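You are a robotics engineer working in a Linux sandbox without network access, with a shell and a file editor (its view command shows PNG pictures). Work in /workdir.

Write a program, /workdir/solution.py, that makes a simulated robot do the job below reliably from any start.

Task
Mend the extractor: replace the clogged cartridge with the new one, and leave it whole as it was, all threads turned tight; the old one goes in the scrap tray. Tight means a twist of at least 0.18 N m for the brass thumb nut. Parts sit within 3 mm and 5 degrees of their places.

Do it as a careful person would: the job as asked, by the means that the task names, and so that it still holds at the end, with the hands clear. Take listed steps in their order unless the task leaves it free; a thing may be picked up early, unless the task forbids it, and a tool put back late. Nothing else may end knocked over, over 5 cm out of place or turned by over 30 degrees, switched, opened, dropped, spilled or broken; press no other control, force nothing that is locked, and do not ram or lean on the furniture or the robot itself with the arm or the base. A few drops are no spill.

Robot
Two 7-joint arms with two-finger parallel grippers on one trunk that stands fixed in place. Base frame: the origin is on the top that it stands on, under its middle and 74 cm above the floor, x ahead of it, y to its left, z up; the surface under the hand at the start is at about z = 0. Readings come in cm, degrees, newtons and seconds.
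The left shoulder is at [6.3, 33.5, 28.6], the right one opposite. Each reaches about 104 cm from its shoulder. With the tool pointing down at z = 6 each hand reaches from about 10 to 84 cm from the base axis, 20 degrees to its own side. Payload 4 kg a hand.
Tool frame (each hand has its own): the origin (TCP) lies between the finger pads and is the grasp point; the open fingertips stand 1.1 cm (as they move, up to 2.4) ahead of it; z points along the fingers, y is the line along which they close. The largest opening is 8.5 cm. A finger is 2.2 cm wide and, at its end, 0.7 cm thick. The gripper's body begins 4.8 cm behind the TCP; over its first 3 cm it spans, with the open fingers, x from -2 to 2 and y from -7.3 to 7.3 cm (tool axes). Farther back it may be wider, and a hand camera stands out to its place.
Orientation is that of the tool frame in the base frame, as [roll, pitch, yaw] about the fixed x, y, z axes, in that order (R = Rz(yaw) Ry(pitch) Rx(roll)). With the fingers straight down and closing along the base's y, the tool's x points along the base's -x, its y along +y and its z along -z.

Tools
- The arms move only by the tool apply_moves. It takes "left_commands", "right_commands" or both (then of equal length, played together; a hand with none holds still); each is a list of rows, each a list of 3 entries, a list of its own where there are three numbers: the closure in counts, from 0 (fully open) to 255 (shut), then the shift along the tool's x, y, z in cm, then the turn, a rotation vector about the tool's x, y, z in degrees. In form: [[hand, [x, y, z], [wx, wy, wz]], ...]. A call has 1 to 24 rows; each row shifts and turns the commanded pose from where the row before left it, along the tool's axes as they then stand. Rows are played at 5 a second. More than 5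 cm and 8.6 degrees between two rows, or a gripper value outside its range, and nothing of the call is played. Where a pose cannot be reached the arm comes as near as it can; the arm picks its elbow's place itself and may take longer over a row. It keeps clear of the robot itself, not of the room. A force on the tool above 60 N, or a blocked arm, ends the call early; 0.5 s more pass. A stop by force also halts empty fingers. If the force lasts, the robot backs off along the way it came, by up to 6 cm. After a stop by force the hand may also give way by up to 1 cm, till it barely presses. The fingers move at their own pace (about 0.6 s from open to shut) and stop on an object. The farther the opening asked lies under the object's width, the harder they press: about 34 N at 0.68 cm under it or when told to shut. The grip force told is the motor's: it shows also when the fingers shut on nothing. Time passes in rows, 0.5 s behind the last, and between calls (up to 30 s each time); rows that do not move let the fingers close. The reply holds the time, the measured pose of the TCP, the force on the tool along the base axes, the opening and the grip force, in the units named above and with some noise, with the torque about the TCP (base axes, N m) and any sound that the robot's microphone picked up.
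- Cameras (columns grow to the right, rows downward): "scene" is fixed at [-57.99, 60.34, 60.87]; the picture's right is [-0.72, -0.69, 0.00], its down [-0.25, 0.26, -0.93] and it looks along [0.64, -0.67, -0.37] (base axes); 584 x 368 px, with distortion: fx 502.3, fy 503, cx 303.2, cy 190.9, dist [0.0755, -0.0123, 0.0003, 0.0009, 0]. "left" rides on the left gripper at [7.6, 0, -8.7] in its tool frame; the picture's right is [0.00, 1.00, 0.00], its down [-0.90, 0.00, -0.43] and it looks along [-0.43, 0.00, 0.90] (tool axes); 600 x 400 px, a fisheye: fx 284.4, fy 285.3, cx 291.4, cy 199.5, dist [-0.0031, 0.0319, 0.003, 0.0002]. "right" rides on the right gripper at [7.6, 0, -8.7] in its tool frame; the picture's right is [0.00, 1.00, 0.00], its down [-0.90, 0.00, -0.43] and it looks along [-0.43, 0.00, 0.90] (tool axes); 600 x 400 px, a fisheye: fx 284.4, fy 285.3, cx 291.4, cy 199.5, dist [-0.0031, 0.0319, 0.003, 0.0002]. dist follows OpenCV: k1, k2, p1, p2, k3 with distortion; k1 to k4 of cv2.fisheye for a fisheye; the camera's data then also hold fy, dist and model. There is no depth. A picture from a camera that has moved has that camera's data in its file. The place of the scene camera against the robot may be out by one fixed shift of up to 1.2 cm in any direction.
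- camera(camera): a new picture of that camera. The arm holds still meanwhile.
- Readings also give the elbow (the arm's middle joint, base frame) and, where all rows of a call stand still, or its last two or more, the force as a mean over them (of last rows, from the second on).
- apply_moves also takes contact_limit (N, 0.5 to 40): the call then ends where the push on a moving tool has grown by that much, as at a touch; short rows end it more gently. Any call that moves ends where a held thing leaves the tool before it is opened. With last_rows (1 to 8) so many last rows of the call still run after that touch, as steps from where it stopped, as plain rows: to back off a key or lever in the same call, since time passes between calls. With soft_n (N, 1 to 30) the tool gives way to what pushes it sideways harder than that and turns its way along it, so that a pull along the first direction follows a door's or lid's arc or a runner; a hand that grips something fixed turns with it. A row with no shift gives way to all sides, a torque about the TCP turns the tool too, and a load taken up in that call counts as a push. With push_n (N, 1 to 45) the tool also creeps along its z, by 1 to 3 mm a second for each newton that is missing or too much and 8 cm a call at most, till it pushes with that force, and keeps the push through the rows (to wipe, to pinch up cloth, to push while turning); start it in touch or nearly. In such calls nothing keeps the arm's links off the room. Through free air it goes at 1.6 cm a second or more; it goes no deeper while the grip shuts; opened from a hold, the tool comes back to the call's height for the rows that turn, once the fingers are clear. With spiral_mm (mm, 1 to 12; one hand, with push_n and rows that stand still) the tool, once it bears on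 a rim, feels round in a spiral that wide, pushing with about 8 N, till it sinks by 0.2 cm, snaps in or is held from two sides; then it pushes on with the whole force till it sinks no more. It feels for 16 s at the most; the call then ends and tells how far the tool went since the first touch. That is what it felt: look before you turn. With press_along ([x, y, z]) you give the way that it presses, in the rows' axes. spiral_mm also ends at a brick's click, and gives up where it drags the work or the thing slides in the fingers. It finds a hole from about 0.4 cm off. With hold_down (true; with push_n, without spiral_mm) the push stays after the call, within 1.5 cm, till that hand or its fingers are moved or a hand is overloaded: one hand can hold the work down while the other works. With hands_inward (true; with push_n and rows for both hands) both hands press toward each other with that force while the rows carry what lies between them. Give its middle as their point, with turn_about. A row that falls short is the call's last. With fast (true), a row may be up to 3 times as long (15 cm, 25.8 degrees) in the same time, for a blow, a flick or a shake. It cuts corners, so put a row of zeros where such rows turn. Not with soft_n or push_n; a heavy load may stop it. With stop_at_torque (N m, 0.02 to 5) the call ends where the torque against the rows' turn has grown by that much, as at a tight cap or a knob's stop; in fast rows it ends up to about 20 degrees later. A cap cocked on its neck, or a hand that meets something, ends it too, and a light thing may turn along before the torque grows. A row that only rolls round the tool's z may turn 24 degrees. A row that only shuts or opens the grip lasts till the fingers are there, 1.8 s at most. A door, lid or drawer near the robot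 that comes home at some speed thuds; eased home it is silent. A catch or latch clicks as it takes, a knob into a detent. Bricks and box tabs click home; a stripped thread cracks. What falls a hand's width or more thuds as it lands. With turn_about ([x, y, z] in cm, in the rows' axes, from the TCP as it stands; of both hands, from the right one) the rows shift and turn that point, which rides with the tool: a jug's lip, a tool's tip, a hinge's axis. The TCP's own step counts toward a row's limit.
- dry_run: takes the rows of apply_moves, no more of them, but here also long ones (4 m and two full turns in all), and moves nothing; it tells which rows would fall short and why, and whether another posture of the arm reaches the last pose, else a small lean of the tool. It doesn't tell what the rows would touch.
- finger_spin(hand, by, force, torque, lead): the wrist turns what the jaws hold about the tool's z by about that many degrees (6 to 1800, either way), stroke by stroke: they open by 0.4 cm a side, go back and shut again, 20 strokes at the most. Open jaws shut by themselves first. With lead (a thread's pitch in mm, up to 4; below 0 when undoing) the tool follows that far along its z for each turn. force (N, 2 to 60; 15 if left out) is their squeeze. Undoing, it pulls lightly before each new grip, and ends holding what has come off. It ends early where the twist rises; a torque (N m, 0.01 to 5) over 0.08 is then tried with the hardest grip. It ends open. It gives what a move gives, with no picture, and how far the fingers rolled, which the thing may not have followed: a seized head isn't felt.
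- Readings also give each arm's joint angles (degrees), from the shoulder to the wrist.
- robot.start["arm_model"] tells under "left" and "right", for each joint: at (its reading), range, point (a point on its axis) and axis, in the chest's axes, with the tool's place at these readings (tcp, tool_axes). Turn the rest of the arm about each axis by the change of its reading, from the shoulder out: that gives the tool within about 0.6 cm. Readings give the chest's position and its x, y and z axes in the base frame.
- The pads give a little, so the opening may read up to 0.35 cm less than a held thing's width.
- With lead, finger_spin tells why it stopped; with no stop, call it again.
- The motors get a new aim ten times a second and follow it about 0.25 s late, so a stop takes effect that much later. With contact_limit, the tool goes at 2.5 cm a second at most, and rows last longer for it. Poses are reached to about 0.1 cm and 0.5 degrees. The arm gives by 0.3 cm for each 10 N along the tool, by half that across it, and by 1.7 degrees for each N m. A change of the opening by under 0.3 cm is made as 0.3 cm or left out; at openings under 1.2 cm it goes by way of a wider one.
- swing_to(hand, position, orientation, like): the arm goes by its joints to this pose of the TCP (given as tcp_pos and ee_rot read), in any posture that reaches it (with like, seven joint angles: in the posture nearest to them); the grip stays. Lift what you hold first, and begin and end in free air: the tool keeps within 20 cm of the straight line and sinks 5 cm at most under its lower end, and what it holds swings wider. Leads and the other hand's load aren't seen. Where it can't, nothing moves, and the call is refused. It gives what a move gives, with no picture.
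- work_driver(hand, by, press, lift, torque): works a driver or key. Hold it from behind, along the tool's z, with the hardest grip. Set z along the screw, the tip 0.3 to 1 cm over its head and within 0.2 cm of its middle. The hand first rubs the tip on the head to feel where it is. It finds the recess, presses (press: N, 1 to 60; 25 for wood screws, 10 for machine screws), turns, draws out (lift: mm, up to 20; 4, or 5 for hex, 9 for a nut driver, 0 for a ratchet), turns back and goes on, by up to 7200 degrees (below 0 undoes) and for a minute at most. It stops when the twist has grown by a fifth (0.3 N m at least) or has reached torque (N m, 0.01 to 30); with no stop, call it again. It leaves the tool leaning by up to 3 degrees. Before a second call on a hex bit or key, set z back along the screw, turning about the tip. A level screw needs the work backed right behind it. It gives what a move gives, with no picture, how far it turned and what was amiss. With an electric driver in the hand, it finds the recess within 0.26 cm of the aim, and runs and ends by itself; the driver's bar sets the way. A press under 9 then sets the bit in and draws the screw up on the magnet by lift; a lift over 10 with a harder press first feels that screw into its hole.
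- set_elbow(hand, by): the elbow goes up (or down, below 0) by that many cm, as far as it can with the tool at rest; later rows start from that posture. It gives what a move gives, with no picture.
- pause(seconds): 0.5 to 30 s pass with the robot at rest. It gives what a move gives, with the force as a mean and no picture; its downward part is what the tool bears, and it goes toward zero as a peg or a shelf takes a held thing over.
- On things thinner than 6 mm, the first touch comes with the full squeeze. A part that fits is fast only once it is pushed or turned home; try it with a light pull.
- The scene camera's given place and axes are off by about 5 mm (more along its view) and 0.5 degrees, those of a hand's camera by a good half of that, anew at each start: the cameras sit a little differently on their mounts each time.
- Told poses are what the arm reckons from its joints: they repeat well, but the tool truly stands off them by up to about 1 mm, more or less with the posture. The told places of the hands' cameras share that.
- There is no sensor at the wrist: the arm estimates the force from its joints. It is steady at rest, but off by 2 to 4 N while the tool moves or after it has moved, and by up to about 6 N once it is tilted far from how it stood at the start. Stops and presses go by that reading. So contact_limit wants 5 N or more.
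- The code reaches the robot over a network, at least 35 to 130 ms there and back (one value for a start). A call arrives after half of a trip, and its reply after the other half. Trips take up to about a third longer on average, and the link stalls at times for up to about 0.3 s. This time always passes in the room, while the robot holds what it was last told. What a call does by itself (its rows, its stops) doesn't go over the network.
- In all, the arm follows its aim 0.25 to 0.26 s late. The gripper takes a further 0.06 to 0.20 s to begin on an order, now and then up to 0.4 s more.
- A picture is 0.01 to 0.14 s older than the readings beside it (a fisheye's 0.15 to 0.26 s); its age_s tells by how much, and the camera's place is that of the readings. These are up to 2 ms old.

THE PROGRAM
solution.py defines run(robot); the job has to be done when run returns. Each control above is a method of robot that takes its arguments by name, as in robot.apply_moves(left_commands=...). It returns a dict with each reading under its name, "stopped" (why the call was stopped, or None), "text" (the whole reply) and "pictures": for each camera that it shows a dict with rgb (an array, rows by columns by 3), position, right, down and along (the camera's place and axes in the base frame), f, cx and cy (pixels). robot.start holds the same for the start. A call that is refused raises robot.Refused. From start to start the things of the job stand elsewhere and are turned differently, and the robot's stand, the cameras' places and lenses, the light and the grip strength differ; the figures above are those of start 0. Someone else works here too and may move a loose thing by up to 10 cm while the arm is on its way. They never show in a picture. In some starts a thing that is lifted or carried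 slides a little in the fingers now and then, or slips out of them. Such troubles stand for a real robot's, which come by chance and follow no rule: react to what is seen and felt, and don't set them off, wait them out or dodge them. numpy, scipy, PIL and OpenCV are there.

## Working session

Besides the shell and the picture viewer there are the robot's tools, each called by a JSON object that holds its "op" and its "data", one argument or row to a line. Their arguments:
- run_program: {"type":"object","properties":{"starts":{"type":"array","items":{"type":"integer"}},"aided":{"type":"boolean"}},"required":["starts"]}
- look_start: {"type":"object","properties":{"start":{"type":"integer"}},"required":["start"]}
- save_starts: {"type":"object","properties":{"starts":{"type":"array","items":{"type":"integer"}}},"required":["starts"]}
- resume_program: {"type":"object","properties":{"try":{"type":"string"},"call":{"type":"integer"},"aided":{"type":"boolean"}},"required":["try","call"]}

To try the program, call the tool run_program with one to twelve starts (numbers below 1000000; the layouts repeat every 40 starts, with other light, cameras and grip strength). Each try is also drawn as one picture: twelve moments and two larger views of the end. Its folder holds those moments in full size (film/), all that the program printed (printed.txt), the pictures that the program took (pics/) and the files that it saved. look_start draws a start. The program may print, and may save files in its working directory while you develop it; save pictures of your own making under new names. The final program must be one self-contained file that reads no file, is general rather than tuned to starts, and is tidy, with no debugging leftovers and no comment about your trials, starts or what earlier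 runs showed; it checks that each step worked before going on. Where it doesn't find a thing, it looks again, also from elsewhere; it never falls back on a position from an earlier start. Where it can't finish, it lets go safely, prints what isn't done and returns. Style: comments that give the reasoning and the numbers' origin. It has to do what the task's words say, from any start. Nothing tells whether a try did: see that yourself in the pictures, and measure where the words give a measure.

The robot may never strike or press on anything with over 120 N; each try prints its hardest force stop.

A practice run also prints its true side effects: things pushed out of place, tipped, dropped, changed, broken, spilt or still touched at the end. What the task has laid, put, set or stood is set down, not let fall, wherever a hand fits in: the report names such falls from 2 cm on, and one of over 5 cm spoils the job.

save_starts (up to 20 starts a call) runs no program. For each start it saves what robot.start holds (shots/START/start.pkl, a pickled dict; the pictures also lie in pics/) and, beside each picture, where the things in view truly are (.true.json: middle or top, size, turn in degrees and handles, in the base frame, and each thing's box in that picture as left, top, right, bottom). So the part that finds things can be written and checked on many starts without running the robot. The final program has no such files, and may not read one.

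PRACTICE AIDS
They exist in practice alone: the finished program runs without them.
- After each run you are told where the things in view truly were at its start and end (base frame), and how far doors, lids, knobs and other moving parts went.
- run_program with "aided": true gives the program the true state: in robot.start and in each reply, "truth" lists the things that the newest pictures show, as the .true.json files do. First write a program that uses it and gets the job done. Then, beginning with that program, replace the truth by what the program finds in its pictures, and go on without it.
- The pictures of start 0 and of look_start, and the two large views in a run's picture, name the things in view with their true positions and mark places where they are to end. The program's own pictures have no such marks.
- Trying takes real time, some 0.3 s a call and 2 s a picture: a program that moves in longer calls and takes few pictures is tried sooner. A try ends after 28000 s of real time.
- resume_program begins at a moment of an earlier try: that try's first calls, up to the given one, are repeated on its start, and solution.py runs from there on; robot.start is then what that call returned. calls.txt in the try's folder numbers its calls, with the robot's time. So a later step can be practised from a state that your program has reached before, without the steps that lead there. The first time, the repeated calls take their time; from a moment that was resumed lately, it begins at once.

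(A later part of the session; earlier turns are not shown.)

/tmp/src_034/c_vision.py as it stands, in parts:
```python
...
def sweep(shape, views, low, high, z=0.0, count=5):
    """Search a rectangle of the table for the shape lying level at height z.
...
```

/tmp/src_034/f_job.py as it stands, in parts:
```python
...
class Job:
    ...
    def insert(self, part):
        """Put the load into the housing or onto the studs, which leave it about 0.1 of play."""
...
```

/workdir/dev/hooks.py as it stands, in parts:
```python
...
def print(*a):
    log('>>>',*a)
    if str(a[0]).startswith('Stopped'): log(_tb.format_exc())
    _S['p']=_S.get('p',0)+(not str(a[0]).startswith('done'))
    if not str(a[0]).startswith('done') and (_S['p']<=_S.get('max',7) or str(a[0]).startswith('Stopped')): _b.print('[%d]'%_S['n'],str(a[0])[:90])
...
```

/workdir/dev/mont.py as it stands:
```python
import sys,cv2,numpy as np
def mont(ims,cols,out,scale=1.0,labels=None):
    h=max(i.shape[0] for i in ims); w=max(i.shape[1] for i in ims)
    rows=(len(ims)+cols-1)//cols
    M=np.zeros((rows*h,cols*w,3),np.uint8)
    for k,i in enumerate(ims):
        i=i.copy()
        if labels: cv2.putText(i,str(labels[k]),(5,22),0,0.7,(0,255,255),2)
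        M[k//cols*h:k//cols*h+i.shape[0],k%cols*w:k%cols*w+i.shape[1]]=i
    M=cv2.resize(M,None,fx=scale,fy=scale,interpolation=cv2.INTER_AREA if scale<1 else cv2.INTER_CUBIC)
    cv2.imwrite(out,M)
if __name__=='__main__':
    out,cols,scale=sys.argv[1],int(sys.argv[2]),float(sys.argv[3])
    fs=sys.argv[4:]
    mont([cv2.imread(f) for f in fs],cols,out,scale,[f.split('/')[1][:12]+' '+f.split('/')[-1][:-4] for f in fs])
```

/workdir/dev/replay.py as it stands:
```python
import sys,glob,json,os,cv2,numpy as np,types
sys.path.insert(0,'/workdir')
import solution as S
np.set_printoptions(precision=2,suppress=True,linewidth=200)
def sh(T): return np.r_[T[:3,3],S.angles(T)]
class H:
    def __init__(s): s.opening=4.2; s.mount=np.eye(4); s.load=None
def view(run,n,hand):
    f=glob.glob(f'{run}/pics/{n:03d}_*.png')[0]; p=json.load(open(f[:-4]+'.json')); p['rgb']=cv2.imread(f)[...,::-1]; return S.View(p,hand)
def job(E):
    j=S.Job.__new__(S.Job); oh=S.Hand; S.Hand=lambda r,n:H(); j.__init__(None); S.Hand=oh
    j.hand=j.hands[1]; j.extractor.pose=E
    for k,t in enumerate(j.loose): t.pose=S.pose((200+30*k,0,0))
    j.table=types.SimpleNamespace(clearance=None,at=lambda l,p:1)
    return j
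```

View /tmp/end.png

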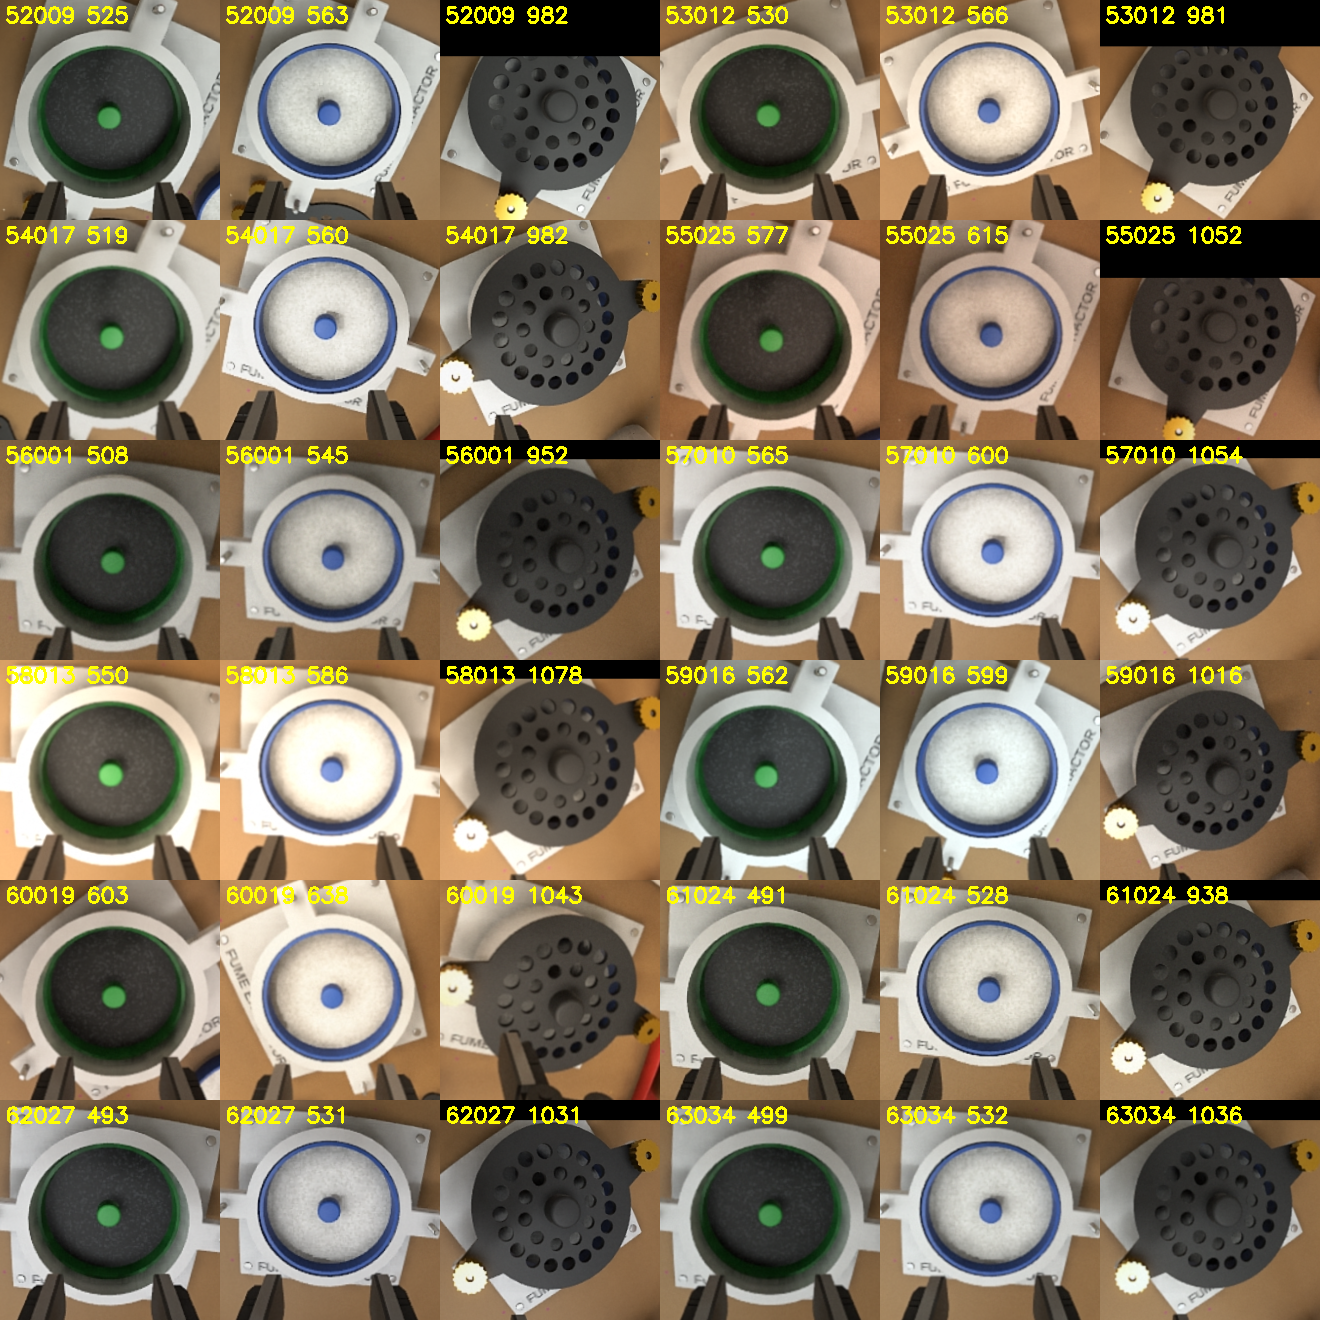

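```bash
cd /workdir && cat > /tmp/r12.py <<'EOF'
import sys; sys.path.insert(0,'/workdir/dev')
from replay import *
from mont import mont
import warnings; warnings.simplefilter('ignore')
ims=[];labs=[]
for run,shape,c,lo,hi in (('runs/034_start58013',S.NEW_CARTRIDGE,(26.1,8.9),470,545),('runs/034_start59016',S.NEW_CARTRIDGE,(22.5,3.1),480,556),('runs/034_start60019',S.NEW_CARTRIDGE,(24,49.9),520,598),('runs/034_start57010',S.GRILLE,None,600,670)):
    h=H(); print(run)
    ns=sorted(int(os.path.basename(f).split('_')[0]) for f in glob.glob(run+'/pics/*.png'))
    for n in [n for n in ns if lo<=n<=hi]:
        v=view(run,n,h); cam=v.camera; d=cam[:3,2]; mid=cam[:3,3]+d*(1-cam[2,3])/d[2]
        W,s=S.sweep(shape,[v],mid[:2]-13,mid[:2]+13,0,1)[0]
        if s>0.55: print('  ',n,'camera',cam[:3,3].round(1),'part',W[:2,3].round(1),round(s,2))
EOF
python3 /tmp/r12.py
```

```text
runs/034_start58013
   486 camera [30.1 15.4 24.6] part [26.1  9.4] 0.99
   490 camera [29.4 15.6 17.6] part [26.3  9.3] 0.93
   499 camera [33.6  9.4 25.5] part [31.4 11.6] 0.99
   503 camera [29.3 15.6 25.5] part [31.3 11.8] 1.0
   508 camera [21.7 15.  25.5] part [30.6 11.8] 0.98
   513 camera [38.8 11.5 24.6] part [31.6 11.5] 0.98
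   517 camera [34.9 18.2 24.5] part [31.3 12.1] 0.99
   521 camera [27.3 18.  24.5] part [30.8 12. ] 0.99
   525 camera [37.6 15.2 17.6] part [31.4 11.8] 0.92
   533 camera [37.6 15.3 13.9] part [31.3 11.6] 0.74
runs/034_start59016
   489 camera [26.5 -3.  24.7] part [23.   3.1] 0.99
   493 camera [26.3 -3.5 17.6] part [22.8  3.1] 0.92
   506 camera [18.6 -3.5 25.6] part [13.5  3.9] 1.0
   510 camera [26.2 -3.5 25.7] part [13.7  4.3] 0.89
   514 camera [30.1  3.  25.7] part [13.3  4.5] 0.84
   519 camera [10.4  1.4 25.7] part [13.3  3.9] 0.98
   523 camera [15.1 -3.3 24.9] part [13.5  4.1] 0.98
   527 camera [20.6  2.  24.8] part [13.4  4.4] 0.98
   531 camera [14.9 -3.1 17.6] part [13.5  4.1] 0.94
   540 camera [14.9 -3.2 14.1] part [13.3  4.2] 0.78
runs/034_start60019
   533 camera [30.  54.2 24.8] part [24.5 49.7] 0.98
   537 camera [30.7 56.2 16.8] part [24.4 49.7] 0.94
   551 camera [31.3 47.5 25.6] part [16.4 45.6] 0.77
   555 camera [29.6 55.1 25.7] part [16.4 45.9] 0.83
   559 camera [22.2 57.2 25.7] part [16.4 46.4] 0.97
   563 camera [26.8 44.6 22.9] part [16.  45.5] 0.99
   567 camera [21.9 53.8 23.4] part [16.4 45.9] 0.99
   571 camera [11.6 56.2 22.8] part [16.3 46.3] 0.99
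   575 camera [23.1 55.5 14.8] part [16.3 45.9] 0.91
   584 camera [22.2 54.2 11.4] part [15.3 45.2] 0.62
runs/034_start57010
   604 camera [44.3 -4.  24.6] part [38.4 -8.4] 1.0
   608 camera [41.2 -1.5 16.8] part [38.2 -8.9] 0.91
   621 camera [ 45.4 -11.6  25.5] part [43.9 -9. ] 0.92
   625 camera [44.4 -4.  25.6] part [44.  -8.9] 1.0
   629 camera [37.3 -1.  25.5] part [43.8 -8.8] 0.97
   633 camera [ 51.1 -12.3  24.3] part [44.2 -8.7] 1.0
   637 camera [50.7 -4.8 24.2] part [44.2 -8.6] 0.98
   641 camera [44.  -1.2 24.2] part [44.  -8.5] 1.0
   645 camera [47.2 -1.8 16.7] part [44.2 -8.9] 0.91
   652 camera [47.2 -1.7 13.3] part [44.  -9.7] 0.63
```

```bash
cd /workdir && cmp solution.py runs/034_start63034/solution.py && echo "identical to the file that ran"; grep -nE "open\(|truth|imwrite|pickle|TODO|trial|tries|earlier run|start [0-9]" solution.py; sed -n 1,32p solution.py; grep -h "twist of" runs/034_start*/printed.txt | awk '{print $(NF-2)}' | sort | sed -n '1p;$p'
```

```text
identical to the file that ran
"""Replace the clogged cartridge of the fume extractor.

The job: undo the two thumb nuts, lift off the grille and the prefilter, put the old
cartridge in the scrap tray, put the new one in, and build everything up again.

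Things are found in the hands' pictures: a colour template gives the rough pose and a
fit of the outline the exact one. Every part is looked at before it is gripped, while it
is held and after it has been set down, and what went amiss is done again from there.

Units are cm, degrees, newtons and N m. A pose is a 4 x 4 matrix. A part's frame has its
origin in the middle of its foot and z up its axis. A hand's frame is the tool frame
turned over, so that z is up when the fingers point down; its x points to the camera.
"""
import itertools

import cv2
import numpy as np
from scipy import ndimage, optimize
from scipy.spatial.transform import Rotation


class Mishap(Exception):
    """A step went wrong in a way that a fresh look and another go may put right."""


class GiveUp(Exception):
    """The job can't be finished."""


# ---------------------------------------------------------------------------- geometry

def wrap(angle):
0.36
0.59
```

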